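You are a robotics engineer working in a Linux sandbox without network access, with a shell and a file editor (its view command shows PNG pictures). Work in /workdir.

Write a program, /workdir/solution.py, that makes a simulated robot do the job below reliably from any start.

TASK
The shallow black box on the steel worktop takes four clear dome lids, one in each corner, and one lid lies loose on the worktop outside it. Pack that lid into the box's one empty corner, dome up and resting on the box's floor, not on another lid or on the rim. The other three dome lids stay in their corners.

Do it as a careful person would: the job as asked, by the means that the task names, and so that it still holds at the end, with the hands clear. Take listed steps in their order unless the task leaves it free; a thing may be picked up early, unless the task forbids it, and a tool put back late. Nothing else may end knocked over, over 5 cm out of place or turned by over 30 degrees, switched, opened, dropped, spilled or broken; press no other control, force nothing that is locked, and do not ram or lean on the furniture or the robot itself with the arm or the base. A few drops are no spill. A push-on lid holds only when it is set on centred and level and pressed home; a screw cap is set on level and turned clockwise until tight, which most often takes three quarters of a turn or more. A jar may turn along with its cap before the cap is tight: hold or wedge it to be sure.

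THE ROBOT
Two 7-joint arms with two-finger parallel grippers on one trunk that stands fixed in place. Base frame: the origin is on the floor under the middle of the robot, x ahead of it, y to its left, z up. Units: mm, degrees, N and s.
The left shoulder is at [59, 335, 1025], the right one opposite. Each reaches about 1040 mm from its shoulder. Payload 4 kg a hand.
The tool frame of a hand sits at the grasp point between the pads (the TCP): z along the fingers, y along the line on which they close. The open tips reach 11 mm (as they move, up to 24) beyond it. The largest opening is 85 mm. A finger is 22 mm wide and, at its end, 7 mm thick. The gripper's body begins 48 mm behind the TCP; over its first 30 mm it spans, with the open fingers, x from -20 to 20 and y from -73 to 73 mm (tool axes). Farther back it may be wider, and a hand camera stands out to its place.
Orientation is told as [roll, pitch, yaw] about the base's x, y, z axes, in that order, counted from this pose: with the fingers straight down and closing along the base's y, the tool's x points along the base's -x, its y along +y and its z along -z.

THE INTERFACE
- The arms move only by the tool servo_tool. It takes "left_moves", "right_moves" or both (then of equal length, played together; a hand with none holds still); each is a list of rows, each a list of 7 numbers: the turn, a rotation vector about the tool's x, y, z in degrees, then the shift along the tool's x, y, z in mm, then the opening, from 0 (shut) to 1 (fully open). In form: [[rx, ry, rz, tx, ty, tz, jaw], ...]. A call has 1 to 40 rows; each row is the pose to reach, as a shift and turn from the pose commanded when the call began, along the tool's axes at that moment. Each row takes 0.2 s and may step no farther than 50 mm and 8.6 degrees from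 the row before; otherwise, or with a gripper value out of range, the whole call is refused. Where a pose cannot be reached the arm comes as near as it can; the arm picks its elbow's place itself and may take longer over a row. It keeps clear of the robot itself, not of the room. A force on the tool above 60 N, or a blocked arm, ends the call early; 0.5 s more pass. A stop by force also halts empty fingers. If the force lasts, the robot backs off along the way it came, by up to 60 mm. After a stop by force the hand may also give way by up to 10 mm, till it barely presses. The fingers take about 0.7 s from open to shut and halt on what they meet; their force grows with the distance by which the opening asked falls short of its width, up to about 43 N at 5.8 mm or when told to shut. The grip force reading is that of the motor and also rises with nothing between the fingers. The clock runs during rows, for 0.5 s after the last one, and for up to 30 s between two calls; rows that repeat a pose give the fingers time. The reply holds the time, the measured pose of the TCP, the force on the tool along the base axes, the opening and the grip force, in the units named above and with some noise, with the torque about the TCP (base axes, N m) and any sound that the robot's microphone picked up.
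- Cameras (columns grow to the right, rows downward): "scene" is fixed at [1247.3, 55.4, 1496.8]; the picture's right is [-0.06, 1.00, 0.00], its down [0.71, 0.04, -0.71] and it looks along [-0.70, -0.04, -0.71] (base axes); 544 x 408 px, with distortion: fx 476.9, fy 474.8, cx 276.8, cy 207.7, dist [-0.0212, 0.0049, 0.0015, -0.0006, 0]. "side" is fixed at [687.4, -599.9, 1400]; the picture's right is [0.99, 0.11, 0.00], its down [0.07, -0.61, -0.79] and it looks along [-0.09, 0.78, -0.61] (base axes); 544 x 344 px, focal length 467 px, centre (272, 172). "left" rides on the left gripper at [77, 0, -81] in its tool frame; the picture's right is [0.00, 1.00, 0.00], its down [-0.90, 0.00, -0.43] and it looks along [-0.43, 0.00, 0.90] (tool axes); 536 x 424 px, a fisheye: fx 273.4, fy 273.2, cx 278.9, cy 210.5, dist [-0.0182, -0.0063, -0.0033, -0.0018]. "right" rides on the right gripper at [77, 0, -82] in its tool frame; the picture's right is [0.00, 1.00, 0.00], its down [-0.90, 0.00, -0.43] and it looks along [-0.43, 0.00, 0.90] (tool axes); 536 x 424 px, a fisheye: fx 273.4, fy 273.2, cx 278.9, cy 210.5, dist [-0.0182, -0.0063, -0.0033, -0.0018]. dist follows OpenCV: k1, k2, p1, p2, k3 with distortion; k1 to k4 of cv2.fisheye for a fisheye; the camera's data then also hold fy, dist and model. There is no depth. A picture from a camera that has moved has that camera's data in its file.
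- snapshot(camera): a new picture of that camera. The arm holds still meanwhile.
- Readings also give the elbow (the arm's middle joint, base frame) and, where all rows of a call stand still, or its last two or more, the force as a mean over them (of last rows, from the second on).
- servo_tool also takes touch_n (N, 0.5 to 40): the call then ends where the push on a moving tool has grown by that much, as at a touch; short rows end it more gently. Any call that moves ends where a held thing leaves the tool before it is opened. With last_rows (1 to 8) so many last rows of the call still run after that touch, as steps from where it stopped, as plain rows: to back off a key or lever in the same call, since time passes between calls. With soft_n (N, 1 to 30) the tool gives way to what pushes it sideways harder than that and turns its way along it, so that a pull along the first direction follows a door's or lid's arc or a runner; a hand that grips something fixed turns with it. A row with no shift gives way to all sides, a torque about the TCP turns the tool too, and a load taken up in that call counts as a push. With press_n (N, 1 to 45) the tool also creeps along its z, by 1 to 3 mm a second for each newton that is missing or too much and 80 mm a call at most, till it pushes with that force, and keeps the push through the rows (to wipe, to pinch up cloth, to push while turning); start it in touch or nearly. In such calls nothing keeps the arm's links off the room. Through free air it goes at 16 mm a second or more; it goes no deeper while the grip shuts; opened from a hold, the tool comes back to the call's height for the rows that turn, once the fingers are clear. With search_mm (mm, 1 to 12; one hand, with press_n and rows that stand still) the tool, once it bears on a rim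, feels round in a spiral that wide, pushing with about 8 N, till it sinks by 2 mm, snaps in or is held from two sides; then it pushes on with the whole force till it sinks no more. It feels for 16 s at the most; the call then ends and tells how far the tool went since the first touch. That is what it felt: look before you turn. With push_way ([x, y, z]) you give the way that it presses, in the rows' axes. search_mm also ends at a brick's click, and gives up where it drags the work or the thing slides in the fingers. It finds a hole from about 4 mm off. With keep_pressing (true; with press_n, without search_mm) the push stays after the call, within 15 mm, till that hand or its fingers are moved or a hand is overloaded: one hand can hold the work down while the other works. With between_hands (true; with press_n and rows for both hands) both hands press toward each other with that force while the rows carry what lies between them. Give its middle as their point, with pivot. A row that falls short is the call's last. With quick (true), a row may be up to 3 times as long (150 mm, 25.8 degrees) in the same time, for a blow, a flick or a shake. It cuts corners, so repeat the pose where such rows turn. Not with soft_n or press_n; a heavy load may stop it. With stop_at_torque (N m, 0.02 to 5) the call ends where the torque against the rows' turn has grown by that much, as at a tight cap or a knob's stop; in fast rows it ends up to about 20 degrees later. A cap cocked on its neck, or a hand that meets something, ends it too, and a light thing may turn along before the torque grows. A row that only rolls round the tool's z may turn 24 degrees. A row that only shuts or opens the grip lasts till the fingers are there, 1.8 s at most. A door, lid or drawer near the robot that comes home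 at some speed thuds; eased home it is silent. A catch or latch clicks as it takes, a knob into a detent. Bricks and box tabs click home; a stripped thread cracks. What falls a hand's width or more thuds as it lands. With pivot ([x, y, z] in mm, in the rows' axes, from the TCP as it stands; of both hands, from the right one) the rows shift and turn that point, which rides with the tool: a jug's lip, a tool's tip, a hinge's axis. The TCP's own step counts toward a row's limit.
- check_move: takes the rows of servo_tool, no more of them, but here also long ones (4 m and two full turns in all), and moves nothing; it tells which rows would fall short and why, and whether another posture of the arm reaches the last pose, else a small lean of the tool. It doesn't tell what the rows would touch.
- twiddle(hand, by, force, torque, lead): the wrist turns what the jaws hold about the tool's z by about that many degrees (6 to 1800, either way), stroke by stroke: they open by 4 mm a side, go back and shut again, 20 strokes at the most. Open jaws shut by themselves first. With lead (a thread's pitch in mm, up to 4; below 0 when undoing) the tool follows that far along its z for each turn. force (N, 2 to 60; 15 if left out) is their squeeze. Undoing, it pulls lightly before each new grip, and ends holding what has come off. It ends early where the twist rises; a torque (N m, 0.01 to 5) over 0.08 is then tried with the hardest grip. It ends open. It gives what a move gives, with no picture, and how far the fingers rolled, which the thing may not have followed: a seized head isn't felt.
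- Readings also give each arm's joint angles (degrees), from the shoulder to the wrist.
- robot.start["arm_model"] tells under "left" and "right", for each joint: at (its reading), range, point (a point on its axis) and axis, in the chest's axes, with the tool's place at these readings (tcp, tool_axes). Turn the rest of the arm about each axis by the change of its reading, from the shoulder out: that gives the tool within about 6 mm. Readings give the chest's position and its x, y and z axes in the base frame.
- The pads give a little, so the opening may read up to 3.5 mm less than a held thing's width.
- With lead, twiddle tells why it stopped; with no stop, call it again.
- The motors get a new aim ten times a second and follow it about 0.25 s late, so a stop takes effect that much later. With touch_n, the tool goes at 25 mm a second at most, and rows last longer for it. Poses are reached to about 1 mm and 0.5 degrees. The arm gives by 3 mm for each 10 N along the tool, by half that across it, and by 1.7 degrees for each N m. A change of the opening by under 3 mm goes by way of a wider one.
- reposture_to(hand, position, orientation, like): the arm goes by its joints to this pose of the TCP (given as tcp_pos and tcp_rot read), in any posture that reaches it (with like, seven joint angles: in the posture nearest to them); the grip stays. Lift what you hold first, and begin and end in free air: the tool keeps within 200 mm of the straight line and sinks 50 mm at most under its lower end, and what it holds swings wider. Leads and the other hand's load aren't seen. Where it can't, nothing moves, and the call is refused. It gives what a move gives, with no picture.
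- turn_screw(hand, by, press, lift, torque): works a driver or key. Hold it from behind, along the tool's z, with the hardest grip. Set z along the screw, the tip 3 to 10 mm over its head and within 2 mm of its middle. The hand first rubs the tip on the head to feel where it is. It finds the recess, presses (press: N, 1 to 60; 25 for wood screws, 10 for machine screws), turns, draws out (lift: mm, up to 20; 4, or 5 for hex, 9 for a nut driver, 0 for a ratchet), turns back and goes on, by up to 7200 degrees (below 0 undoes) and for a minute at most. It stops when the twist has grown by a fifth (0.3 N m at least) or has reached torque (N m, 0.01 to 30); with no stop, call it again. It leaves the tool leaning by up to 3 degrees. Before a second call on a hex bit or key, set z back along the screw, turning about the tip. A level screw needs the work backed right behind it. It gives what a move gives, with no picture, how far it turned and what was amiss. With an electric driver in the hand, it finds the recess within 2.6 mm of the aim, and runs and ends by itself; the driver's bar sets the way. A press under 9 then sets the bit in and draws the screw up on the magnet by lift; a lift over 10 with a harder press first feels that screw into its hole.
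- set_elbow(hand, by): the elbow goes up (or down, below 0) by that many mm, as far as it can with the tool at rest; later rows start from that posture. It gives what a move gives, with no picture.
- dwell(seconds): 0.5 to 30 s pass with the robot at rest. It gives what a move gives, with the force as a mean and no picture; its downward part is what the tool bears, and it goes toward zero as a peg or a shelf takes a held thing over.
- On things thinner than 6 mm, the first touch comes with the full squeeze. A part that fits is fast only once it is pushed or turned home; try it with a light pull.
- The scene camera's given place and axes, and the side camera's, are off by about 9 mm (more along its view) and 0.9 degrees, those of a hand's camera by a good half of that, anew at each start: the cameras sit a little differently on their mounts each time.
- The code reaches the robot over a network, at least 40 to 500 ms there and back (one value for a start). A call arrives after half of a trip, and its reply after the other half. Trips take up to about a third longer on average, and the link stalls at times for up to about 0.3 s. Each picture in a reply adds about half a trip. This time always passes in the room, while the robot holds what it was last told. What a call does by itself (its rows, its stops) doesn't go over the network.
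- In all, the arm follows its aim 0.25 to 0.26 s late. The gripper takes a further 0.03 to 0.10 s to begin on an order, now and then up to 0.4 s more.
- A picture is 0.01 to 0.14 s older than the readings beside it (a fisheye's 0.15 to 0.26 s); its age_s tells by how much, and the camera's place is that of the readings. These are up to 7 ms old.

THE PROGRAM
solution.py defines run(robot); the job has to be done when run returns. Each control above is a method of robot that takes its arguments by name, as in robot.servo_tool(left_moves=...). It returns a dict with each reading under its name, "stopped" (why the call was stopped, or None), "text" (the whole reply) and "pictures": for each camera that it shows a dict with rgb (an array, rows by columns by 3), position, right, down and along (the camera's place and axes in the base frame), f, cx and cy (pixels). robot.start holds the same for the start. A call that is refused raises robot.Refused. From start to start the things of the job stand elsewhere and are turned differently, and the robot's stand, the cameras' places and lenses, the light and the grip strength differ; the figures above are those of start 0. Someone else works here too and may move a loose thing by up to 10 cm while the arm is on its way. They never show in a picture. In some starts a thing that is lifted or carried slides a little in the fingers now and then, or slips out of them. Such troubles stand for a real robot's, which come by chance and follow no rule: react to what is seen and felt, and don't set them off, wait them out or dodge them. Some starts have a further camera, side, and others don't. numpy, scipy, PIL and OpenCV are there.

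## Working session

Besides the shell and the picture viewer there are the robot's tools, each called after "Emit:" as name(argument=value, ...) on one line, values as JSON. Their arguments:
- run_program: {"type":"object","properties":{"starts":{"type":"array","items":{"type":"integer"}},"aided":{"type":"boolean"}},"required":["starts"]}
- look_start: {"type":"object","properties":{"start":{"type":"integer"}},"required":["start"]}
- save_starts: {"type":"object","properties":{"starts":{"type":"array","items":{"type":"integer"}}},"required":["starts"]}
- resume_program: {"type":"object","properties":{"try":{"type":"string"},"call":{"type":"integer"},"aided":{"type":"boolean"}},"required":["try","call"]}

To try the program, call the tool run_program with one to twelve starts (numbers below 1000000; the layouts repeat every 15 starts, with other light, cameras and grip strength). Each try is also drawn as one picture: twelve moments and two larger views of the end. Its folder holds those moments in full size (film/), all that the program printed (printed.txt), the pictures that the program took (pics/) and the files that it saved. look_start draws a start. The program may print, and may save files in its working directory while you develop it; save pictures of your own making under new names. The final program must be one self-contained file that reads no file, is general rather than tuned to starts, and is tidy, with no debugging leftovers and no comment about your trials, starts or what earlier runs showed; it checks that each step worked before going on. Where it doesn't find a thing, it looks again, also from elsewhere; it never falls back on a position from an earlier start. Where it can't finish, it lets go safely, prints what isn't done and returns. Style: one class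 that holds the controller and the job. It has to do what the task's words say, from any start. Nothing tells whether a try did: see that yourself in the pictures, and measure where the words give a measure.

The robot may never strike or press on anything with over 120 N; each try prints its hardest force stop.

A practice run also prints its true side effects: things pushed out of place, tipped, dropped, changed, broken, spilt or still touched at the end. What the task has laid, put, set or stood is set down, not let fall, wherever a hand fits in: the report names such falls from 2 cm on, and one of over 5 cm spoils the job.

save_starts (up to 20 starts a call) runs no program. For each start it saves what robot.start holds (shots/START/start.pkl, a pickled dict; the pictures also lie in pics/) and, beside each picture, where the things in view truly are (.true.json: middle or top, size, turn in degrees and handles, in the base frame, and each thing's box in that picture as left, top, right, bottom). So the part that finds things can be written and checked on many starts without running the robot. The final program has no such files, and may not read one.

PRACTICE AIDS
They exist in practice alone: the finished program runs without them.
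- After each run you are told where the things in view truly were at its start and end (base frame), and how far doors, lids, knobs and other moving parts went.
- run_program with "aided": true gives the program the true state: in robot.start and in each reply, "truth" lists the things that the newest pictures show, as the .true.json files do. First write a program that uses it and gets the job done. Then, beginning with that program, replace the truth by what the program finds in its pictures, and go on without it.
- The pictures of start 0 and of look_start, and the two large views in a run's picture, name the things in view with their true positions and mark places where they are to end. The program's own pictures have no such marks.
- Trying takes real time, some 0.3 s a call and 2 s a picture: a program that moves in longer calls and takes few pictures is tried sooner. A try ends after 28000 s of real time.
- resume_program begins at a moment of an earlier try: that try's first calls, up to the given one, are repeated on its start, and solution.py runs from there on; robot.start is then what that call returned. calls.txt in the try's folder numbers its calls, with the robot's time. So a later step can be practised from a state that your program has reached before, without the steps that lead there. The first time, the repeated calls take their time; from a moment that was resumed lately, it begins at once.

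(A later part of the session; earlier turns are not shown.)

```bash
cd /workdir && wc -l dev/core.py && sed -n 1,480p dev/core.py
```

```text
1032 dev/core.py
"""Pack the loose dome lid into the empty corner of the black box.

The lid's skirt is wider than the open gripper, so the fingers hold the dome a little above it.
The worktop lies beyond the reach of an upright hand, so the hand leans, with its camera on top.
Units are mm and degrees; places are in the base frame unless said otherwise.
"""
from itertools import pairwise, product
from types import SimpleNamespace

import cv2
import numpy as np
from scipy.ndimage import gaussian_filter, map_coordinates
from scipy.optimize import least_squares
from scipy.spatial.transform import Rotation

HANDS = ("left", "right")
SIDE = {"left": 1.0, "right": -1.0}
UP = np.array([0.0, 0.0, 1.0])

WORKTOP_Z = 800.0
WORK_AREA = ((620.0, 1050.0), (-700.0, 700.0))
BOX_HALF = np.array([115.0, 105.0])
BOX_HEIGHT = 36.0
BOX_SHEET = 3.0                              # thickness of the walls and the floor
CORNERS = np.array([[55.0, 50.0], [-55.0, 50.0], [-55.0, -50.0], [55.0, -50.0]])
LID_RADIUS = 44.5
LID_HEIGHT = 44.0
HOLE_RADIUS = 12.0
DOME_RADIUS = 41.3                           # the dome is part of a sphere ...
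DOME_CENTRE = 3.5                            # ... with its centre this far above the lid's foot

FULL_OPENING = 85.0
PAD_CORNER = np.array([-11.0, 0.0, 11.0])    # lowest point of the leaning fingers, tool frame
# One half of the hand as blocks in the tool frame: x span, y span (from the pad's face), z span.
HAND_BLOCKS = (((-11, 11), (0, 8), (-27, 11)),
               ((-7, 7), (8, 14), (-30, 3)),
               ((-20, 20), (0, 14), (-48, -29)),
               ((-14, 14), (14, 31), (-48, -33)),
               ((-20, 20), (-42, 31), (-78, -48)),
               ((-38, 38), (-42, -4), (-150, -78)))
ARM_SLACK = 17.0                             # how far short of stretched out the arm stays
LEANS = range(30, 61, 3)
GRIP_HEIGHTS = (11, 14, 17, 20)              # fingertips above the lid's foot
GRIP_OPENING = 57.0                          # narrow enough to catch a dome that slides
HOVER = 75.0                                 # fingertips above the lid's foot before they go down
TRAVEL = 110.0                               # fingertips above the worktop on the way somewhere
CARRY_LOW = 18.0                             # the carried lid above the bare worktop
OVER_RIM = 43.0                              # ... and where it crosses a wall
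OVER_LIDS = 53.0                             # ... or the packed lids
NEAR_LID = 73.0                              # closer to a packed lid, it has to pass over it
GATE = 64.0                                  # how far from the box the lid rises to cross its wall
STRIDE = 57.0                                # over the box, the hold is checked this often
MAX_ROUNDS = 25
MAX_SETBACKS = 6                             # slips not counted


class Setback(Exception):
    """A step did not work; the job goes on from a fresh look."""


class Slip(Setback):
    """The lid slid in the fingers or out of them."""


class LidPacker:
    """Controller and job: find the box and the lid, carry the lid over, check the result."""

    def __init__(self, robot):
        self.robot = robot
        self.state = robot.start
        self.jaw = dict.fromkeys(HANDS, 1.0)
        self.arms = {hand: self.measure_arm(hand) for hand in HANDS}
        self.cameras = {hand: self.nominal_camera(hand) for hand in HANDS}
        self.views = []                      # recent pictures of the worktop
        self.box = None                      # x, y, yaw
        self.packed = {}                     # corner number: foot of the lid that stands there
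        self.lid = None                      # foot of the loose lid, where it was last known
        self.lid_axis = UP
        self.corner = None                   # number of the empty corner
        self.grip = None                     # how the lid is held, while it is
        self.failed_grips = []
        self.setbacks = 0

    # ------------------------------------------------------------------ geometry

    @staticmethod
    def spin(angle):
        """Rotation about the vertical."""
        return Rotation.from_euler("z", angle, degrees=True).as_matrix()

    @staticmethod
    def leaning(heading, lean):
        """Tool axes with level fingers that point along the heading, lean degrees off straight down."""
        ahead = np.array([np.cos(np.radians(heading)), np.sin(np.radians(heading)), 0.0])
        sin, cos = np.sin(np.radians(lean)), np.cos(np.radians(lean))
        x, z = ahead * cos + UP * sin, ahead * sin - UP * cos
        return np.column_stack([x, np.cross(z, x), z])

    @staticmethod
    def level_grid(spans, height, cell):
        xs, ys = (np.arange(low, high + 0.1, cell) for low, high in spans)
        return np.stack(np.meshgrid(xs, ys, [height], indexing="ij"), -1)[:, :, 0]

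    @staticmethod
    def hand_points(opening, blocks=HAND_BLOCKS):
        """Points all over the hand's blocks, in the tool frame."""
        points = []
        for spans in blocks:
            ticks = [np.linspace(low, high, 2 + (high - low) // 12) for low, high in spans]
            points += product(*ticks)
        half = np.array(points) + [0, opening / 2, 0]
        return np.vstack([half, half * [1, -1, 1]])

    def from_box(self, local, box=None):
        x, y, yaw = self.box if box is None else box
        return np.asarray(local) @ self.spin(yaw).T + [x, y, WORKTOP_Z]

    def to_box(self, points):
        x, y, yaw = self.box
        return (np.asarray(points) - [x, y, WORKTOP_Z]) @ self.spin(yaw)

    def beyond_box(self, points):
        """Level distance from the box's outline; negative inside it."""
        over = np.abs(self.to_box(points)[..., :2]) - BOX_HALF
        return np.linalg.norm(np.maximum(over, 0), axis=-1) + np.minimum(over.max(-1), 0)

    def corner_place(self, corner):
        return self.from_box([*CORNERS[corner], BOX_SHEET])

    def nearest_wall(self, point):
        """The outward normal of the box's wall that is nearest to a point, and the way out to it."""
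        local = self.to_box(point)
        axis = np.argmax(np.abs(local[:2]) - BOX_HALF)
        return np.sign(local[axis]) * self.spin(self.box[2])[:, axis], BOX_HALF[axis] - abs(local[axis])

    def beside_box(self, point):
        """The place on the worktop, well clear of the box, straight out from a point."""
        outward, way = self.nearest_wall(point)
        return np.append((point + (way + GATE + 10) * outward)[:2], WORKTOP_Z)

    def from_lids(self, points):
        """Level distance from the middle of the nearest packed lid."""
        apart = [np.linalg.norm((points - foot)[..., :2], axis=-1) for foot in self.packed.values()]
        return np.min(apart, axis=0)

    def ground(self, points):
        """Height of what lies under the points: worktop, box or packed lids."""
        beyond = self.beyond_box(points)
        box = np.select([beyond > 0.7, beyond > -BOX_SHEET - 0.7], [0.0, BOX_HEIGHT], BOX_SHEET)
        apart = self.from_lids(points).clip(HOLE_RADIUS, DOME_RADIUS)
        domes = BOX_SHEET + DOME_CENTRE + np.sqrt(DOME_RADIUS ** 2 - apart ** 2)
        return WORKTOP_Z + np.where(apart < DOME_RADIUS, np.maximum(box, domes), box)

    def clearance(self, points):
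        """Least distance of the points from the box's walls and the packed lids."""
        sideways = np.abs(self.beyond_box(points) + BOX_SHEET / 2) - BOX_SHEET / 2
        room = np.maximum(sideways, points[..., 2] - WORKTOP_Z - BOX_HEIGHT)
        for foot in self.packed.values():
            dome = np.linalg.norm(points - foot - DOME_CENTRE * UP, axis=-1) - DOME_RADIUS - 1
            room = np.minimum(room, dome)
        return room.min(-1)

    # ------------------------------------------------------------------ arms

    def measure_arm(self, hand):
        model = self.state["arm_model"][hand]
        shoulder, elbow, wrist = (np.array(model["point"][joint]) for joint in (1, 3, 5))
        return SimpleNamespace(
            shoulder=self.state["chest position"] + shoulder @ np.array(self.state["chest axes"]),
            reach=np.linalg.norm(elbow - shoulder) + np.linalg.norm(wrist - elbow) - ARM_SLACK,
            hand_length=np.linalg.norm(model["tcp"] - wrist),
            roll_sense=np.sign(np.dot(model["axis"][6], model["tool_axes"][2])))

    def pose(self, hand):
        turn = Rotation.from_euler("xyz", self.state[hand + "_tcp_rot"], degrees=True).as_matrix()
        return np.array(self.state[hand + "_tcp_pos"], float), turn @ np.diag([-1.0, 1.0, -1.0])

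    def opening(self, hand):
        return self.state[hand + "_opening"]

    def bearing(self, hand, point):
        """Heading from the shoulder to a point."""
        dx, dy = (np.asarray(point) - self.arms[hand].shoulder)[:2]
        return np.degrees(np.arctan2(dy, dx))

    def spare_reach(self, hand, tcp, axes):
        arm = self.arms[hand]
        return arm.reach - np.linalg.norm(tcp - axes[:, 2] * arm.hand_length - arm.shoulder)

    def servo(self, rows, **options):
        """Play rows of turn and shift, for one hand or both, at the present jaw setting."""
        moves = {hand + "_moves": [[*map(float, row), float(self.jaw[hand])] for row in rows[hand]]
                 for hand in rows}
        self.state = self.robot.servo_tool(**moves, **options)
        return self.state["stopped"]

    def glide(self, goals, step=35.0, **options):
        """Move hands straight to their (position, axes), easing in and out; tells why it stopped."""
        paths, count = {}, 1
        for hand, (position, axes) in goals.items():
            here, now = self.pose(hand)
            turn = Rotation.from_matrix(now.T @ axes).as_rotvec(degrees=True)
            shift = now.T @ (position - here)
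            paths[hand] = np.r_[turn, shift]
            count = max(count, np.linalg.norm(shift) / step, np.linalg.norm(turn) / 6.0)
        count = min(int(np.ceil(count * 1.3)), 39)
        time = np.minimum(np.arange(1, count + 2) / count, 1.0)
        share = time - 0.3 * np.sin(2 * np.pi * time) / (2 * np.pi)
        return self.servo({hand: np.outer(share, path) for hand, path in paths.items()}, **options)

    def go(self, goals, within=4.0, step=35.0):
        """Move through free air and make sure that the hands got there."""
        for _ in range(3):
            stopped = self.glide(goals, step)
            self.check_hold()
            if stopped:
                raise Setback("a move was stopped: " + stopped)
            miss = max(np.linalg.norm(self.pose(hand)[0] - goal[0]) for hand, goal in goals.items())
            if miss < within:
                return
        if miss > 2 * within:
            raise Setback(f"a hand fell {miss:.0f} mm short")

    def feel_down(self, hand, position, axes, force=3.0, step=5.0):
        """Move slowly to a pose; True if the hand met something on the way."""
        return self.glide({hand: (position, axes)}, step, touch_n=force) is not None

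    def set_opening(self, hand, opening):
        self.jaw[hand] = float(np.clip(opening / FULL_OPENING, 0.0, 1.0))
        self.servo({hand: np.zeros((2, 6))})

    def rise(self, hand, height):
        """Go straight up till the fingertips are at least this far above the worktop."""
        for _ in range(3):
            position, axes = self.pose(hand)
            missing = WORKTOP_Z + height - (position + axes @ PAD_CORNER)[2]
            if missing < 5 or not self.glide({hand: (position + missing * UP, axes)}, step=15.0):
                return

    def turn_cameras_up(self):
        """Roll both hands half a turn, the way that their last joints have room for."""
        rows = {}
        for hand in HANDS:
            sense = -np.sign(self.state[hand + "_joint angles"][6]) * self.arms[hand].roll_sense
            rows[hand] = np.outer(np.arange(1, 10) / 9, [0, 0, 180 * sense, 0, 0, 0])
        self.servo(rows)

    def rest_pose(self, hand):
        return np.array([520.0, 400.0 * SIDE[hand], WORKTOP_Z + 280]), self.leaning(0, 30)

    def make_way_for(self, hand):
        other = HANDS[1 - HANDS.index(hand)]
        if np.linalg.norm(self.pose(other)[0] - self.rest_pose(other)[0]) > 20:
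            self.rise(other, 150)
            self.go({other: self.rest_pose(other)}, within=15)

    # ------------------------------------------------------------------ cameras

    @staticmethod
    def make_view(picture):
        grey = cv2.GaussianBlur(picture["rgb"].mean(2).astype(np.float32), (0, 0), 0.7)
        return SimpleNamespace(
            grey=grey, position=np.array(picture["position"]),
            axes=np.array([picture["right"], picture["down"], picture["along"]]),
            focal=np.array([picture["f"], picture["fy"]]),
            centre=np.array([picture["cx"], picture["cy"]]), dist=picture["dist"])

    @staticmethod
    def remounted(view, mount):
        """The view with its camera shifted (mount[:3]) and turned (mount[3:]) in its own axes."""
        turn = Rotation.from_rotvec(mount[3:], degrees=True).as_matrix()
        return SimpleNamespace(**{**vars(view), "position": view.position + mount[:3] @ view.axes,
                                  "axes": turn @ view.axes})

    @staticmethod
    def project(view, points):
        """Pixels of points in a fisheye view."""
        local = (points - view.position) @ view.axes.T
        off_axis = np.hypot(local[..., 0], local[..., 1]) + 1e-9
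        angle = np.arctan2(off_axis, local[..., 2])
        bent = angle * np.polyval([*view.dist[3::-1], 1.0], np.minimum(angle, 1.4) ** 2)
        return local[..., :2] * (bent / off_axis)[..., None] * view.focal + view.centre

    @staticmethod
    def sample(image, pixels):
        return map_coordinates(image, [pixels[..., 1], pixels[..., 0]], order=1, cval=np.nan)

    def shade(self, view, points):
        """Log brightness at points; NaN where the picture does not show them."""
        return self.sample(view.shade, self.project(view, points))

    def image_normals(self, view, points, outward, along):
        """Pixels of points on edges, and the unit normals of these edges in the picture."""
        pixels = self.project(view, points)
        normal = self.project(view, points + 0.5 * outward) - pixels
        tangent = self.project(view, points + 0.5 * along) - pixels
        tangent /= np.linalg.norm(tangent, axis=1, keepdims=True)
        normal -= tangent * np.sum(normal * tangent, 1, keepdims=True)
        return pixels, normal / np.linalg.norm(normal, axis=1, keepdims=True)

    def across(self, view, points, pixels, normals):
        """How far the points lie from these pixels of a view, along the normals."""
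        return np.sum((self.project(view, points) - pixels) * normals, 1)

    def find_edges(self, image, pixels, normals, reach):
        """Steepest dark-to-bright step within reach along each normal: its pixel and its size."""
        steps = np.arange(-reach - 3, reach + 3.01, 0.25)
        profile = self.sample(image, pixels[:, None] + steps[:, None] * normals[:, None])
        rise = np.nan_to_num(profile[:, 16:-8] - profile[:, 8:-16], nan=-1.0)
        best, rows = rise.argmax(1), np.arange(len(pixels))
        light = profile[rows[:, None], best[:, None] + np.arange(2, 23)] ** 1.5
        weight = np.nan_to_num(np.diff(light)).clip(0) + 1e-9
        offset = steps[12:-12][best] + weight @ np.linspace(-2.375, 2.375, 20) / weight.sum(1)
        size = np.where(np.isnan(light).any(1), 0.0, rise[rows, best])
        return pixels + offset[:, None] * normals, size

    def nominal_camera(self, hand):
        """The hand's camera as told, in the tool frame, with no mount correction yet."""
        tcp, axes = self.pose(hand)
        view = self.make_view(self.state["pictures"][hand])
        view.position, view.axes = (view.position - tcp) @ axes, view.axes @ axes
        view.mount = np.zeros(6)
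        return view

    def calibrate(self, hand, grey):
        """Fit the camera's mount to the outline of the open pads.

        The brightest value of each pixel so far shows the dark pads against the lightest ground.
        """
        camera = self.cameras[hand]
        camera.grey = np.maximum(camera.grey, grey)
        edges = (((6.7, 42.4, 9.6), (-4.0, 42.4, 9.6), (0, -1, 0), 7),
                 ((-9.75, 42.4, 4.5), (-9.75, 42.4, -22), (0, -1, 0), 8),
                 ((9.75, 44.0, 9.6), (9.75, 48.0, 9.6), (0, 0, 1), 4))
        points, outward, along = [], [], []
        for (first, last, normal, count), side in product(edges, (1, -1)):
            line = np.linspace(first, last, count) * [1, side, 1]
            points += list(line)
            outward += [np.multiply(normal, [1, side, 1])] * count
            along += [line[1] - line[0]] * count
        points, outward, along = np.array(points), np.array(outward), np.array(along)
        pixels, normals = self.image_normals(camera, points, outward, along)

        shifts = np.array(list(product(np.arange(-15, 15.1, 1.25), np.arange(-15, 15.1, 1.25),
                                       np.arange(-22, 22.1, 2.0))))
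        pixels = self.project(camera, points - (shifts @ camera.axes)[:, None])
        shade = np.log(camera.grey + 8)
        contrast = self.sample(shade, pixels + 2.5 * normals) - self.sample(shade, pixels - 2.5 * normals)
        mount = np.r_[shifts[np.nan_to_num(contrast).clip(-0.5, 1.0).mean(1).argmax()], 0, 0, 0]
        for reach in (4, 2, 1.5):
            pixels = self.project(self.remounted(camera, mount), points)
            found, size = self.find_edges(camera.grey, pixels, normals, reach)

            def misfit(trial):
                error = self.across(self.remounted(camera, trial), points, found, normals)
                return np.r_[error[size > 8] / 0.3, trial[:3] / 5.0, trial[3:] / 0.15]
            mount = least_squares(misfit, mount, loss="soft_l1").x
        camera.mount = mount

    def hidden_pixels(self, camera, opening):
        """Mask of the hand itself and of the dark border of the fisheye."""
        mask = np.ones(camera.grey.shape, np.uint8)
        cv2.circle(mask, np.round(camera.centre).astype(int).tolist(), int(camera.focal[0]), 0, -1)
        for spans, side in product(HAND_BLOCKS[:5], (1, -1)):
            block = np.array(list(product(*(np.linspace(*span, 4) for span in spans))))
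            pixels = self.project(camera, (block + [0, opening / 2, 0]) * [1, side, 1])
            cv2.fillConvexPoly(mask, cv2.convexHull(np.round(pixels).astype(np.int32)), 1)
        return cv2.dilate(mask, np.ones((5, 5), np.uint8)) > 0

    def look(self, hand):
        """Take a picture with a hand's camera, placed by the tool's pose and the fitted mount."""
        view = self.make_view(self.robot.snapshot(camera=hand)["pictures"][hand])
        if self.jaw[hand] == 1.0 and abs(self.opening(hand) - FULL_OPENING - 0.2) < 0.5:
            self.calibrate(hand, view.grey)
        camera = self.remounted(self.cameras[hand], self.cameras[hand].mount)
        tcp, axes = self.pose(hand)
        view.position, view.axes = tcp + axes @ camera.position, camera.axes @ axes.T
        view.grey = np.where(self.hidden_pixels(camera, self.opening(hand)), np.nan, view.grey)
        return self.developed(view)

    @staticmethod
    def developed(view):
        """Add the log brightness, the level of black, and the edges' doubled angles."""
        view.shade = np.log(view.grey + 8)
        view.black = np.nanpercentile(view.shade, 75) - 0.9
        down, right = np.nan_to_num(np.gradient(view.shade))
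        slope = right + 1j * down
        view.grain = gaussian_filter((slope / (np.abs(slope) + 0.012)) ** 2, 1.2)
        return view

    def look_at(self, spot, height, aside=0.0):
        """Hover over a spot on the worktop, leaning as little as the reach allows, and look."""
        hand = "left" if spot[1] > 0 else "right"
        heading = self.bearing(hand, spot)
        for back, lean in product((0.35, 0.7, 1.2), range(32, 58, 3)):
            axes = self.leaning(heading, lean)
            position = self.spin(heading) @ [-back * height, aside, height] + [*spot[:2], WORKTOP_Z]
            if self.spare_reach(hand, position, axes) > 5:
                break
        self.make_way_for(hand)
        self.rise(hand, TRAVEL)
        self.go({hand: (position, axes)}, within=15)
        return self.look(hand)

    # ------------------------------------------------------------------ seeing the box

    def box_outline(self, view, box):
        """Points of the box's outline in a view (box frame), their outward and edge directions."""
        eye = (view.position - [box[0], box[1], WORKTOP_Z]) @ self.spin(box[2])
        points, outward, along = [], [], []
        for axis, side in product((0, 1), (1, -1)):
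            normal, tangent = np.eye(3)[axis] * side, np.eye(3)[1 - axis]
            height = 0.0 if side * eye[axis] > BOX_HALF[axis] else BOX_HEIGHT
            for share in np.linspace(-0.92, 0.92, 24):
                points.append((normal + share * tangent) * [*BOX_HALF, 0] + height * UP)
                outward.append(normal)
                along.append(tangent)
        return np.array(points), np.array(outward), np.array(along)

    def fit_box(self, view, box, reaches=(14, 8, 4, 3)):
        """Fit the box to its outline; gives the pose and the share of the outline that agrees."""
        start = fit = np.r_[box, 0.0]        # the fourth value takes up the error in range
        for reach in reaches:
            points, outward, along = self.box_outline(view, fit[:3])
            turn = self.spin(fit[2]).T

            def placed(trial):
                return self.from_box(points + trial[3] * UP, trial[:3])
            pixels, normals = self.image_normals(view, placed(fit), outward @ turn, along @ turn)
            found, size = self.find_edges(view.grey, pixels, normals, reach)
            strong = size > 0.25 * self.sample(view.grey, found) + 3

            def error(trial):
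                return self.across(view, placed(trial), found, normals)
            fit = least_squares(lambda trial: np.r_[error(trial)[strong] / 0.5, (trial - start) / [20, 20, 20, 1]],
                                fit, loss="cauchy" if reach < 5 else "soft_l1",
                                bounds=([-np.inf] * 3 + [-6], [np.inf] * 3 + [6])).x
        shown = np.isfinite(self.sample(view.grey, pixels))
        agree = strong & (np.abs(error(fit)) < 1.5)
        if min(agree[:48].sum(), agree[48:].sum()) < 7:
            return fit[:3], 0.0
        return fit[:3], agree.sum() / shown.sum()

    def search_box(self, view, yaws):
        """The place and yaw where a dark rectangle on a lighter ground suits the view best."""
        cell = 5.0
        spans = np.add(WORK_AREA, [-170, 170])
        grid = self.level_grid(spans, WORKTOP_Z + 0.7 * BOX_HEIGHT, cell)
        shade = self.shade(view, grid)
        light = np.nan_to_num((shade - np.nanpercentile(shade, 70) + 0.9).clip(-0.35, 0.35))
        patch, guesses = self.level_grid([(-180, 180)] * 2, 0.0, cell), []
        for yaw in yaws:
            outside = (np.abs(patch @ self.spin(yaw))[..., :2] - BOX_HALF).max(-1)
            inner, outer = (outside > -25) & (outside < -3), (outside > 3) & (outside < 25)
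            score = cv2.filter2D(light, -1, outer / outer.sum() - inner / inner.sum())
            guesses.append((score.max(), *grid.reshape(-1, 3)[score.argmax(), :2], yaw))
        return max(guesses)[1:]

    def spot_box(self, view):
        """The box anywhere in a view: its pose, and the share of its outline that agrees."""
        x, y, yaw = self.search_box(view, range(0, 180, 6))
        fits = [self.fit_box(view, (x, y, yaw + turn)) for turn in (0, 90)]
        return max(fits, key=lambda fit: fit[1])

    def follow_box(self, view):
        """Bring the box, with the lids in it, up to date from a view that shows two of its walls."""
        guesses = self.box, self.search_box(view, self.box[2] + np.arange(-30, 31, 5))
        fits = [self.fit_box(view, guess) for guess in guesses]
        box, agreement = max(fits, key=lambda fit: fit[1])
        if agreement > 0.6:
            for corner, foot in self.packed.items():
                self.packed[corner] = self.from_box(self.to_box(foot), box)
            self.box = box

    # ------------------------------------------------------------------ seeing lids

    @staticmethod
    def dome_outline(view, centres, axes, count):
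        """Unit vectors from the domes' centres to their outlines in a view."""
        to_eye = view.position - centres
```

```bash
cd /workdir && sed -n 480,1000p dev/core.py
```

```text
        to_eye = view.position - centres
        distance = np.linalg.norm(to_eye, axis=-1, keepdims=True)
        to_eye = to_eye / distance
        first = np.cross(to_eye, [1.0, 0.0, 0.0])
        first /= np.linalg.norm(first, axis=-1, keepdims=True)
        second = np.cross(to_eye, first)
        angle = np.arange(count)[:, None] * 2 * np.pi / count
        near = (DOME_RADIUS / distance)[..., None]
        spokes = first[..., None, :] * np.cos(angle) + second[..., None, :] * np.sin(angle)
        spokes = spokes * np.sqrt(1 - near ** 2) + to_eye[..., None, :] * near
        spokes -= np.minimum(spokes @ axes[..., None], 0) * axes[..., None, :]
        return spokes / np.linalg.norm(spokes, axis=-1, keepdims=True)

    def dome_score(self, view, feet, axes=UP, count=32):
        """How well a clear dome on each foot explains the view, up to about 1.

        Edges run along its outline, which is darker than the steel or lighter than the black box.
        """
        if len(feet) > 4000:
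            halves = (np.array_split(part, 2) for part in np.broadcast_arrays(feet, axes))
            return np.concatenate([self.dome_score(view, *half) for half in zip(*halves)])
        centres = feet + DOME_CENTRE * axes
        spokes = self.dome_outline(view, centres, axes, count)
        inside, band, outside = (self.shade(view, centres[:, None] + radius * spokes)
                                 for radius in (30.0, 39.0, 47.5))
        dark_band = np.minimum(outside - band, 2 * (inside - band)) / 0.08
        dark_band[np.abs(outside - inside) > 0.45] = 0.0
        light_band = np.minimum((band - outside) / 0.4, (band - inside) / 0.08)
        banded = np.where(outside < view.black, light_band, dark_band).clip(-1, 1)
        pixels = self.project(view, centres[:, None] + (DOME_RADIUS - 0.5) * spokes)
        tangent = np.angle((np.roll(pixels, 1, 1) - np.roll(pixels, -1, 1)) @ [1, 1j])
        aligned = -np.real(self.sample(view.grain, pixels) * np.exp(-2j * tangent))
        fit = (banded + 3 * aligned) / 2.8
        return np.nansum(fit, 1) / np.maximum(np.isfinite(fit).sum(1), 0.7 * count)

    def dome_edges(self, view, foot, axis, reach):
        """The misfit between a dome and the edges near its outline, as a function of its foot."""
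        centre = foot + DOME_CENTRE * axis
        spokes = self.dome_outline(view, centre, axis, 90)
        rim = centre + DOME_RADIUS * spokes
        along = np.roll(spokes, 1, 0) - np.roll(spokes, -1, 0)
        pixels, normals = self.image_normals(view, rim, spokes, along)
        normals[self.shade(view, centre + 47.5 * spokes) < view.black] *= -1
        scale = view.focal[0] / np.linalg.norm(view.position - centre)
        found, size = self.find_edges(view.grey, pixels, normals, max(1.0, np.round(reach * scale)))
        weight = np.where(spokes @ axis > 0.05, 2.0, 0.6) * (size > 2.0)
        return lambda trial: weight * self.across(view, rim + trial - foot, found, normals)

    def fit_dome(self, views, start, axis=UP, height_slack=0.01):
        """Refine a lid's foot on the sharp outer edge of its dome."""
        foot = start
        for reach in (3.0, 2.0, 1.2):
            misfits = [self.dome_edges(view, foot, axis, reach) for view in views]
            misfits.append(lambda trial: (trial - start) / [10, 10, height_slack])
            foot = least_squares(lambda trial: np.concatenate([each(trial) for each in misfits]),
                                 foot, loss="soft_l1").x
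        return foot

    def dome_near(self, view, foot, span, least, axis=UP):
        """The lid within span of a foot, at that height; None if none scores at least so much."""
        spans = np.add.outer(foot[:2], [-span, span])
        feet = self.level_grid(spans, foot[2], 2.0 if span < 30 else 3.0).reshape(-1, 3)
        best = self.fit_dome([view], feet[self.dome_score(view, feet, axis).argmax()], axis)
        return best if self.dome_score(view, best[None], axis)[0] > least else None

    def resting_poses(self, place, span, cell=3.0):
        """Feet and axes of a lid at rest all round a place: flat, or leaning on the box or a lid."""
        margin = int(LID_RADIUS / cell) + 1
        spans = np.add.outer(place[:2], np.multiply([-1, 1], span + margin * cell))
        feet = self.level_grid(spans, WORKTOP_Z + TRAVEL, cell)
        ground, axes = self.ground(feet), np.zeros_like(feet)
        angles = np.radians(np.arange(0, 360, 4))
        skirt = (LID_RADIUS - 2) * np.c_[np.cos(angles), np.sin(angles), 0 * angles]
        for tilt, way in [(0, 0), *product(range(10, 46, 7), range(0, 360, 15))]:
            turn = Rotation.from_rotvec(tilt * self.spin(self.box[2] + way)[:, 0], degrees=True)
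            height = np.max([np.roll(ground, -np.round(point[:2] / cell).astype(int), (0, 1))
                             - point[2] for point in turn.apply(skirt)], axis=0)
            lower = height < feet[..., 2] - 0.3
            feet[lower, 2], axes[lower] = height[lower], turn.apply(UP)
        inner = (slice(margin, -margin),) * 2
        free = self.from_lids(feet[inner]) > 14
        return feet[inner][free], axes[inner][free]

    # ------------------------------------------------------------------ looking for things

    def surveys(self):
        """Pairs of views of the worktop, each from new places."""
        for x, y, height in ((690, 230, 280), (740, 140, 200), (720, 420, 220), (640, 320, 330)):
            for hand in HANDS:
                self.rise(hand, TRAVEL)
            self.go({hand: (np.array([x, y * SIDE[hand], WORKTOP_Z + height]), self.leaning(0, 40))
                     for hand in HANDS}, within=15)
            self.views = [self.look(hand) for hand in HANDS]
            yield self.views

    def inspect_box(self):
        """Look at the box from above and note which corners hold a lid."""
        if self.box is not None and self.view_box_from_above():
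            return
        for views in self.surveys():
            box, agreement = max(map(self.spot_box, views), key=lambda fit: fit[1])
            if agreement > 0.45:
                self.box = box
                if self.view_box_from_above():
                    return
        raise Setback("the box with its three lids was not found")

    def view_box_from_above(self):
        for height, aside in ((220, 0), (200, 70), (260, -70)):
            view = self.look_at(self.box, height, aside)
            box, agreement = self.spot_box(view)
            if agreement > 0.6:
                self.box = box
                feet = [self.packed_lid(view, corner) for corner in range(4)]
                self.packed = {corner: foot for corner, foot in enumerate(feet) if foot is not None}
                if len(self.packed) >= 3:
                    return True
        return False

    def packed_lid(self, view, corner):
        """The foot of the lid that stands dome up on the floor of a corner, or None."""
        foot = self.dome_near(view, self.corner_place(corner), 22, least=0.55)
        if foot is None or self.beyond_box(foot) > 3.5 - LID_RADIUS:
            return None
        return foot

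    def find_loose_lid(self):
        """Find the lid: where it last was, on the open worktop, or else on the box."""
        if self.lid is not None and self.confirm_lid(self.lid):
            return
        if self.try_views(self.views) or any(map(self.try_views, self.surveys())):
            return
        if not self.confirm_lid(self.from_box([0, 0, 0])):
            raise Setback("the loose lid was not found")

    def try_views(self, views):
        """Take a closer look at the likeliest places for the lid in these views."""
        self.views, guesses = [], []
        feet = self.level_grid(WORK_AREA, WORKTOP_Z, 4.0).reshape(-1, 3)
        feet = feet[self.beyond_box(feet) > LID_RADIUS - 8]
        for view in views:
            best = self.fit_dome([view], feet[self.dome_score(view, feet).argmax()])
            guesses.append((self.dome_score(view, best[None])[0], best))
        guesses.sort(key=lambda guess: -guess[0])
        return any(self.confirm_lid(foot) for score, foot in guesses if score > 0.4)

    def confirm_lid(self, place):
        """Look at a place from two sides; True if both views show the lid in the same pose."""
        views = [self.look_at(place, 170, aside) for aside in (-45, 45)]
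        feet, axes = self.resting_poses(place, 140)
        best = sum(self.dome_score(view, feet, axes) for view in views).argmax()
        axis, raised = axes[best], feet[best, 2] > WORKTOP_Z + BOX_SHEET
        foot = self.fit_dome(views, feet[best], axis, 4.0 if raised else 0.01)
        found = min(self.dome_score(view, foot[None], axis)[0] for view in views) > 0.45
        self.lid, self.lid_axis = (foot, axis) if found else (None, UP)
        return found

    # ------------------------------------------------------------------ planning

    def free_place(self):
        """The foot in the empty corner that keeps a good gap to the walls and the other lids."""
        shifts = self.level_grid([(-12, 12)] * 2, 0.0, 0.5).reshape(-1, 3)
        feet = self.corner_place(self.corner) + shifts
        gap = np.minimum(-self.beyond_box(feet) - BOX_SHEET, self.from_lids(feet) - LID_RADIUS)
        return feet[np.argmax(gap.clip(max=LID_RADIUS + 9) - 0.05 * np.linalg.norm(shifts, axis=1))]

    def grip_pose(self, foot, heading, grip):
        """Tool pose that puts the fingers' lowest corners at the grip's height beside a lid."""
        axes = self.leaning(heading, grip.lean)
        return foot + grip.height * UP - axes @ PAD_CORNER, axes

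    def headings(self, grip, foot):
        """The headings from which the grip reaches a lid there and can rise with it."""
        own, headings = 5 * round(self.bearing(grip.hand, foot) / 5), []
        for heading in range(own - 55, own + 56, 5):
            tcp, axes = self.grip_pose(foot, heading, grip)
            if min(self.spare_reach(grip.hand, tcp + lift * UP, axes) for lift in (0, 60)) > 0:
                headings.append(heading)
        return headings

    def best_heading(self, grip, foot, enough, axis=UP):
        """The heading nearest to the arm's own with enough room for the open hand, and its room."""
        points = self.hand_points(FULL_OPENING - 2)
        pads = self.hand_points(FULL_OPENING - 2, HAND_BLOCKS[:1])
        own, options = self.bearing(grip.hand, foot), []
        for heading in self.headings(grip, foot):
            tcp, axes = self.grip_pose(foot, heading, grip)
            over_skirt = ((tcp + pads @ axes.T - foot) @ axis).min() + 4
            options.append((heading, min(self.clearance(tcp + points @ axes.T), over_skirt)))
        return max(options, default=(None, -np.inf),
                   key=lambda option: min(option[1], enough) - 0.03 * abs(option[0] - own))

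    def grip_worth(self, grip, foot, axis=UP):
        """How well a grip suits a lid there: roomy, low on the dome, upright and not yet failed."""
        heading, room = self.best_heading(grip, foot, 7, axis)
        if heading is None:
            return -np.inf
        failures = sum(failed.hand == grip.hand and abs(failed.lean - grip.lean) < 6
                       for failed in self.failed_grips)
        return (min(room, 7) - 0.12 * grip.lean - 0.25 * grip.height - 1.5 * failures
                - 0.03 * abs(heading - self.bearing(grip.hand, foot)))

    def grips_for(self, place):
        """Every grip that can set the lid down at a place, with its worth there."""
        for hand, lean, height in product(HANDS, LEANS, GRIP_HEIGHTS):
            grip = SimpleNamespace(hand=hand, lean=lean, height=height, spot=None)
            grip.worth = self.grip_worth(grip, place)
            if np.isfinite(grip.worth):
                yield grip

    def can_pick(self, grip):
        return self.best_heading(grip, self.lid, 15, self.lid_axis)[1] > 2

    def relay_spot(self, grip):
        """A place on the worktop, between the lid and the box, from where this grip can go on."""
        for spot in np.linspace(self.lid, self.from_box([0, 0, 0]), 40)[2:]:
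            if self.beyond_box(spot) < 95:
                break
            tcp, axes = self.grip_pose(spot, self.bearing(grip.hand, spot), grip)
            if self.spare_reach(grip.hand, tcp + 60 * UP, axes) > 10:
                return spot
        return None

    def plan_relay(self, spot):
        """The best grip that takes the lid to a spot on the worktop, or None."""
        grips = filter(self.can_pick, self.grips_for(spot))
        grip = max(grips, key=lambda grip: grip.worth, default=None)
        if grip is not None:
            grip.spot = spot
        return grip

    def plan_grip(self):
        """Choose hand, lean and grip height: for the corner, or for a spot on the worktop first."""
        plans = []
        if self.lid[2] < WORKTOP_Z + 1 or self.beyond_box(self.lid) < 0:
            for grip in self.grips_for(self.free_place()):
                if not self.can_pick(grip):
                    grip.spot, grip.worth = self.relay_spot(grip), grip.worth - 2.5
                    if grip.spot is None:
                        continue
                plans.append(grip)
        for plan in sorted(plans, key=lambda grip: -grip.worth):
            grip = plan if plan.spot is None else self.plan_relay(plan.spot)
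            if grip is not None:
                return grip
        spot = self.beside_box(self.lid)
        grip = self.plan_relay(spot) if np.linalg.norm(spot - self.lid) > 15 else None
        if grip is None:
            raise Setback("no hand reaches both the lid and a place for it")
        return grip

    def crossing_heading(self, gate):
        """The heading with one finger ahead of the lid and one behind it as it crosses the wall.

        A lid that slips there is then trapped between the fingers and the rim and cannot tumble.
        Gives the nearest one that the arm reaches, and how far off that is.
        """
        x, y, _ = self.nearest_wall(gate)[0]
        along = np.degrees(np.arctan2(y, x)) + 90
        options = [(abs((heading - along + 90) % 180 - 90), heading)
                   for heading in self.headings(self.grip, gate)]
        return min(options, default=(np.inf, None))[::-1]

    def way_cost(self, way):
        """The length of a way over the box, and more for passing near or over the packed lids."""
        line = np.vstack([np.linspace(*leg, 20) for leg in pairwise(way)])
        nearest = self.from_lids(line).min()
        length = np.linalg.norm(np.diff(line[:, :2], axis=0), axis=1).sum()
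        return length + 100 * (nearest < NEAR_LID) + 200 * (nearest < LID_RADIUS)

    def plan_way(self, place):
        """The places that the held lid passes over the box, from where it first has to be high."""
        start = self.held_foot()
        endings = [place], [self.from_box([0, 0, BOX_SHEET]), place]
        plain = min(([start, *ending] for ending in endings), key=self.way_cost)
        if self.beyond_box(start) < LID_RADIUS - 2:
            return plain
        nearest, farthest = min(start[0], place[0]) - 15, max(start[0], place[0], 900) + 15
        room, options = min(GATE, self.beyond_box(start)) - 3, [(np.inf, plain)]
        for ending, angle in product(endings, self.box[2] + np.arange(0, 360, 5)):
            ray = ending[0] + np.outer(np.arange(0, 400, 2), self.spin(angle)[:, 0])
            gate = ray[np.argmax(self.beyond_box(ray) > GATE)]
            free = self.beyond_box(np.linspace(start, gate, 30)).min() > room
            if free and nearest < gate[0] < farthest:
                cost = self.way_cost([gate, *ending]) + 0.1 * np.linalg.norm(gate - start)
                options.append((cost + self.crossing_heading(gate)[1], [gate, *ending]))
        return min(options, key=lambda option: option[0])[1]

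    # ------------------------------------------------------------------ handling the lid

    def held_foot(self):
        tcp, axes = self.pose(self.grip.hand)
        return tcp + axes @ self.grip.offset

    def held_axes(self):
        return self.pose(self.grip.hand)[1]

    def check_hold(self):
        """Notice a lid that has slid down in the fingers or out of them: the fingers close in."""
        grip = self.grip
        if grip is None:
            return
        width = self.opening(grip.hand)
        if width < GRIP_OPENING + 1.5 or self.state[grip.hand + "_finger_force"] < 1.5:
            self.lid, self.grip = self.held_foot(), None
            raise Slip("the lid slipped out of the fingers")
        if width < grip.width - 2.5:
            height = DOME_CENTRE + np.sqrt(max(DOME_RADIUS ** 2 - width ** 2 / 4, 0))
            grip.offset = grip.offset - (height - grip.height) * UP @ self.held_axes()
            grip.height, grip.width, grip.droop = height, width, grip.droop + 10
            raise Slip("the lid slid in the fingers")

    def aim_at(self, place):
        """Choose the heading with which the held lid is to be set down at a place."""
        heading, _ = self.best_heading(self.grip, place, enough=7)
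        if heading is None:
            raise Setback("the place for the lid is out of this hand's reach")
        self.grip.heading = heading

    def axes_over(self, place):
        """Tool axes for holding the lid over a place, as near to the chosen heading as can be."""
        grip = self.grip
        headings = self.headings(grip, place) or [grip.heading]
        return self.leaning(min(headings, key=lambda each: abs(each - grip.heading)), grip.lean)

    def carry_to(self, place, height, axes, step=25.0, within=4.0):
        """Bring the held lid over a place, with its foot at a height above the worktop."""
        goal = np.array([place[0], place[1], WORKTOP_Z + height])
        turned = not np.allclose(axes, self.held_axes(), atol=0.03)
        if turned or np.linalg.norm(goal - self.held_foot()) > within:
            self.go({self.grip.hand: (goal - axes @ self.grip.offset, axes)}, within, step)

    def lift_to(self, height):
        if self.held_foot()[2] < WORKTOP_Z + height - 3:
            self.carry_to(self.held_foot(), height, self.held_axes(), step=10.0, within=2.9)

    def hover_over_lid(self, grip):
        """Bring the open hand over the lid, and follow the lid till it is seen to stay put."""
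        hand, steady = grip.hand, 0
        self.make_way_for(hand)
        for _ in range(8):
            grip.heading, room = self.best_heading(grip, self.lid, 15, self.lid_axis)
            if room < 0:
                raise Setback("the lid has been moved out of this hand's reach")
            tcp, axes = self.grip_pose(self.lid, grip.heading, grip)
            self.go({hand: (tcp + (HOVER - grip.height) * UP, axes)}, step=25.0)
            span = 110 if self.lid[2] < WORKTOP_Z + 1 else 12
            seen = self.dome_near(self.look(hand), self.lid, span, 0.35, self.lid_axis)
            if seen is None:
                raise Setback("the lid is no longer under the hand")
            moved, self.lid = np.linalg.norm(seen - self.lid), seen
            steady = steady + 1 if moved < 6 else 0
            if steady > 1 or steady and moved < 1.5:
                return
        raise Setback("the lid does not lie still")

    def pick_up(self, grip):
        hand = grip.hand
        self.hover_over_lid(grip)
        tcp, axes = self.grip_pose(self.lid, grip.heading, grip)
        self.go({hand: (tcp + (LID_HEIGHT + 6 - grip.height) * UP, axes)}, step=10.0)
        seen = self.dome_near(self.look(hand), self.lid, 12, 0.35, self.lid_axis)
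        if seen is None or np.linalg.norm(seen - self.lid) > 6:
            raise Setback("the lid is not between the fingers")
        self.lid = seen
        tcp, axes = self.grip_pose(self.lid, grip.heading, grip)
        for _ in range(2):
            if self.feel_down(hand, tcp, axes) or np.linalg.norm(tcp - self.pose(hand)[0]) < 1.5:
                break
        if np.linalg.norm(tcp - self.pose(hand)[0]) > 6:
            raise Setback("the fingers met something on their way down")
        self.set_opening(hand, GRIP_OPENING)
        tcp, axes = self.pose(hand)
        grip.offset = (self.lid - tcp) @ axes * [1, 0, 1]
        grip.width = self.opening(hand)
        grip.droop = LID_RADIUS * np.linalg.norm(self.lid_axis[:2])
        self.grip = grip
        self.check_hold()

    def carry_low(self, place):
        """Carry the lid just above the worktop toward a place, as far as the box leaves room."""
        self.lift_to(CARRY_LOW)
        first, first_axes = self.held_foot(), self.held_axes()
        last = np.array([place[0], place[1], WORKTOP_Z + CARRY_LOW])
        turn = Rotation.from_matrix(self.axes_over(place) @ first_axes.T).as_rotvec()
        points, goal = self.hand_points(FULL_OPENING) - self.grip.offset, None
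        for share in np.linspace(0.02, 1.0, 50):
            foot = first + share * (last - first)
            axes = Rotation.from_rotvec(share * turn).as_matrix() @ first_axes
            if self.beyond_box(foot) < LID_RADIUS + 10 or self.clearance(foot + points @ axes.T) < 7:
                break
            goal = foot, CARRY_LOW, axes
        if goal is not None:
            self.carry_to(*goal)

    def crossing_height(self, first, last):
        over_lids = self.from_lids(np.linspace(first, last, 10)).min() < NEAR_LID
        return OVER_LIDS + self.grip.droop if over_lids else OVER_RIM

    def carry_over(self, way):
        """Carry the lid along a way over the box in short strides, just above what lies there."""
        stops = [self.held_foot()]
        for place in way:
            strides = int(np.linalg.norm((place - stops[-1])[:2]) / STRIDE) + 1
            stops += list(np.linspace(stops[-1], place, strides + 1)[1:])
        heights = [self.crossing_height(*stride) for stride in pairwise(stops)]
        self.lift_to(heights[0])
        for stop, before, after in zip(stops[1:], heights, [*heights[1:], OVER_RIM]):
            self.carry_to(stop, max(before, after), self.axes_over(stop))

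    def look_into_corner(self):
        """From over the corner, note where the box and the lids are, the held one included."""
        view = self.look(self.grip.hand)
        self.follow_box(view)
        for corner, foot in self.packed.items():
            seen = self.dome_near(view, foot, 20, least=0.7)
            if seen is not None and np.linalg.norm(seen - foot) > 6:
                self.packed[corner] = seen
        seen = self.dome_near(view, self.held_foot(), 20, least=0.4)
        if seen is not None and np.linalg.norm(seen - self.held_foot()) > 4:
            self.grip.offset += (seen - self.held_foot()) @ self.held_axes() * [1, 0, 1]

    def lower_onto(self, floor):
        """Lower the lid till it touches, and level one that droops; True if it got to this height."""
        hand, foot, axes = self.grip.hand, self.held_foot(), self.held_axes()
        for height, step in ((floor + 8, 5.0), (floor - 8, 2.0)):
            if height < self.held_foot()[2]:
                goal = np.array([foot[0], foot[1], height]) - axes @ self.grip.offset
                touched = self.feel_down(hand, goal, axes, 6.0 if self.grip.droop else 2.5, step)
                self.check_hold()
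                if touched:
                    break
        return self.held_foot()[2] < floor + 7 + self.grip.droop

    def let_go(self):
        hand = self.grip.hand
        self.lid, self.grip = self.held_foot(), None
        self.set_opening(hand, self.opening(hand) + 5.5)
        self.rise(hand, HOVER)
        self.set_opening(hand, FULL_OPENING)

    def put_on_worktop(self):
        """Set the lid down at its relay spot, or as soon as can be if it needs a fresh grip."""
        foot = self.held_foot()
        if self.beyond_box(foot) < LID_RADIUS + 8:
            spot, height = self.beside_box(foot), foot[2] - WORKTOP_Z + 8
            if self.beyond_box(foot) < 0:
                height = self.crossing_height(foot, spot)
            self.lift_to(height)
            self.carry_to(spot, height, self.held_axes())
        elif not self.grip.droop:
            self.aim_at(self.grip.spot)
            self.carry_low(self.grip.spot)
        self.lower_onto(WORKTOP_Z)
        self.let_go()

    def bring_over_corner(self):
        place = self.free_place()
        gate, *way = self.plan_way(place)
        if self.beyond_box(self.held_foot()) > LID_RADIUS - 2:
            heading, _ = self.crossing_heading(gate)
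            if heading is not None:
                self.grip.heading = heading
            self.carry_low(gate)
            self.follow_box(self.look(self.grip.hand))
            if np.linalg.norm(self.free_place() - place) > 12:
                raise Setback("the box has moved")
            if np.linalg.norm((gate - self.held_foot())[:2]) > 20:
                way.insert(0, gate)
        self.carry_over(way)

    def put_into_corner(self):
        self.bring_over_corner()
        for _ in range(3):
            place = self.free_place()
            self.aim_at(place)
            self.carry_over([place])
            self.look_into_corner()
            place = self.free_place()
            if np.linalg.norm((place - self.held_foot())[:2]) < 12:
                self.carry_to(place, OVER_RIM, self.held_axes(), step=8.0, within=2.0)
                if self.lower_onto(place[2]):
                    self.let_go()
                    return
        raise Setback("the lid does not go down into the corner")

    def goes_to_worktop(self):
        """Whether the held lid is to be set down outside the box: as planned, or after a slide."""
        foot = self.held_foot()
        way_out = np.linalg.norm((self.beside_box(foot) - foot)[:2])
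        way_in = np.linalg.norm((self.free_place() - foot)[:2])
        turns_back = self.grip.droop > 0 and (self.beyond_box(foot) > 0 or way_out < way_in - 20)
        return self.grip.spot is not None or turns_back

    # ------------------------------------------------------------------ the job

    def free_hands(self):
        for hand in HANDS:
            if self.jaw[hand] < 1.0:
                self.set_opening(hand, FULL_OPENING)
            self.rise(hand, TRAVEL)

    def work_round(self):
        """Bring the lid one step nearer to its corner; True once the box is seen to be packed."""
        if self.grip is None:
            self.free_hands()
            self.inspect_box()
            if len(self.packed) == 4:
                return True
            self.corner = min(set(range(4)) - set(self.packed))
            self.find_loose_lid()
            grip = self.plan_grip()
            self.failed_grips.append(grip)
            self.pick_up(grip)
            self.failed_grips.pop()
        if self.goes_to_worktop():
            self.put_on_worktop()
        else:
            self.put_into_corner()
        return False
```

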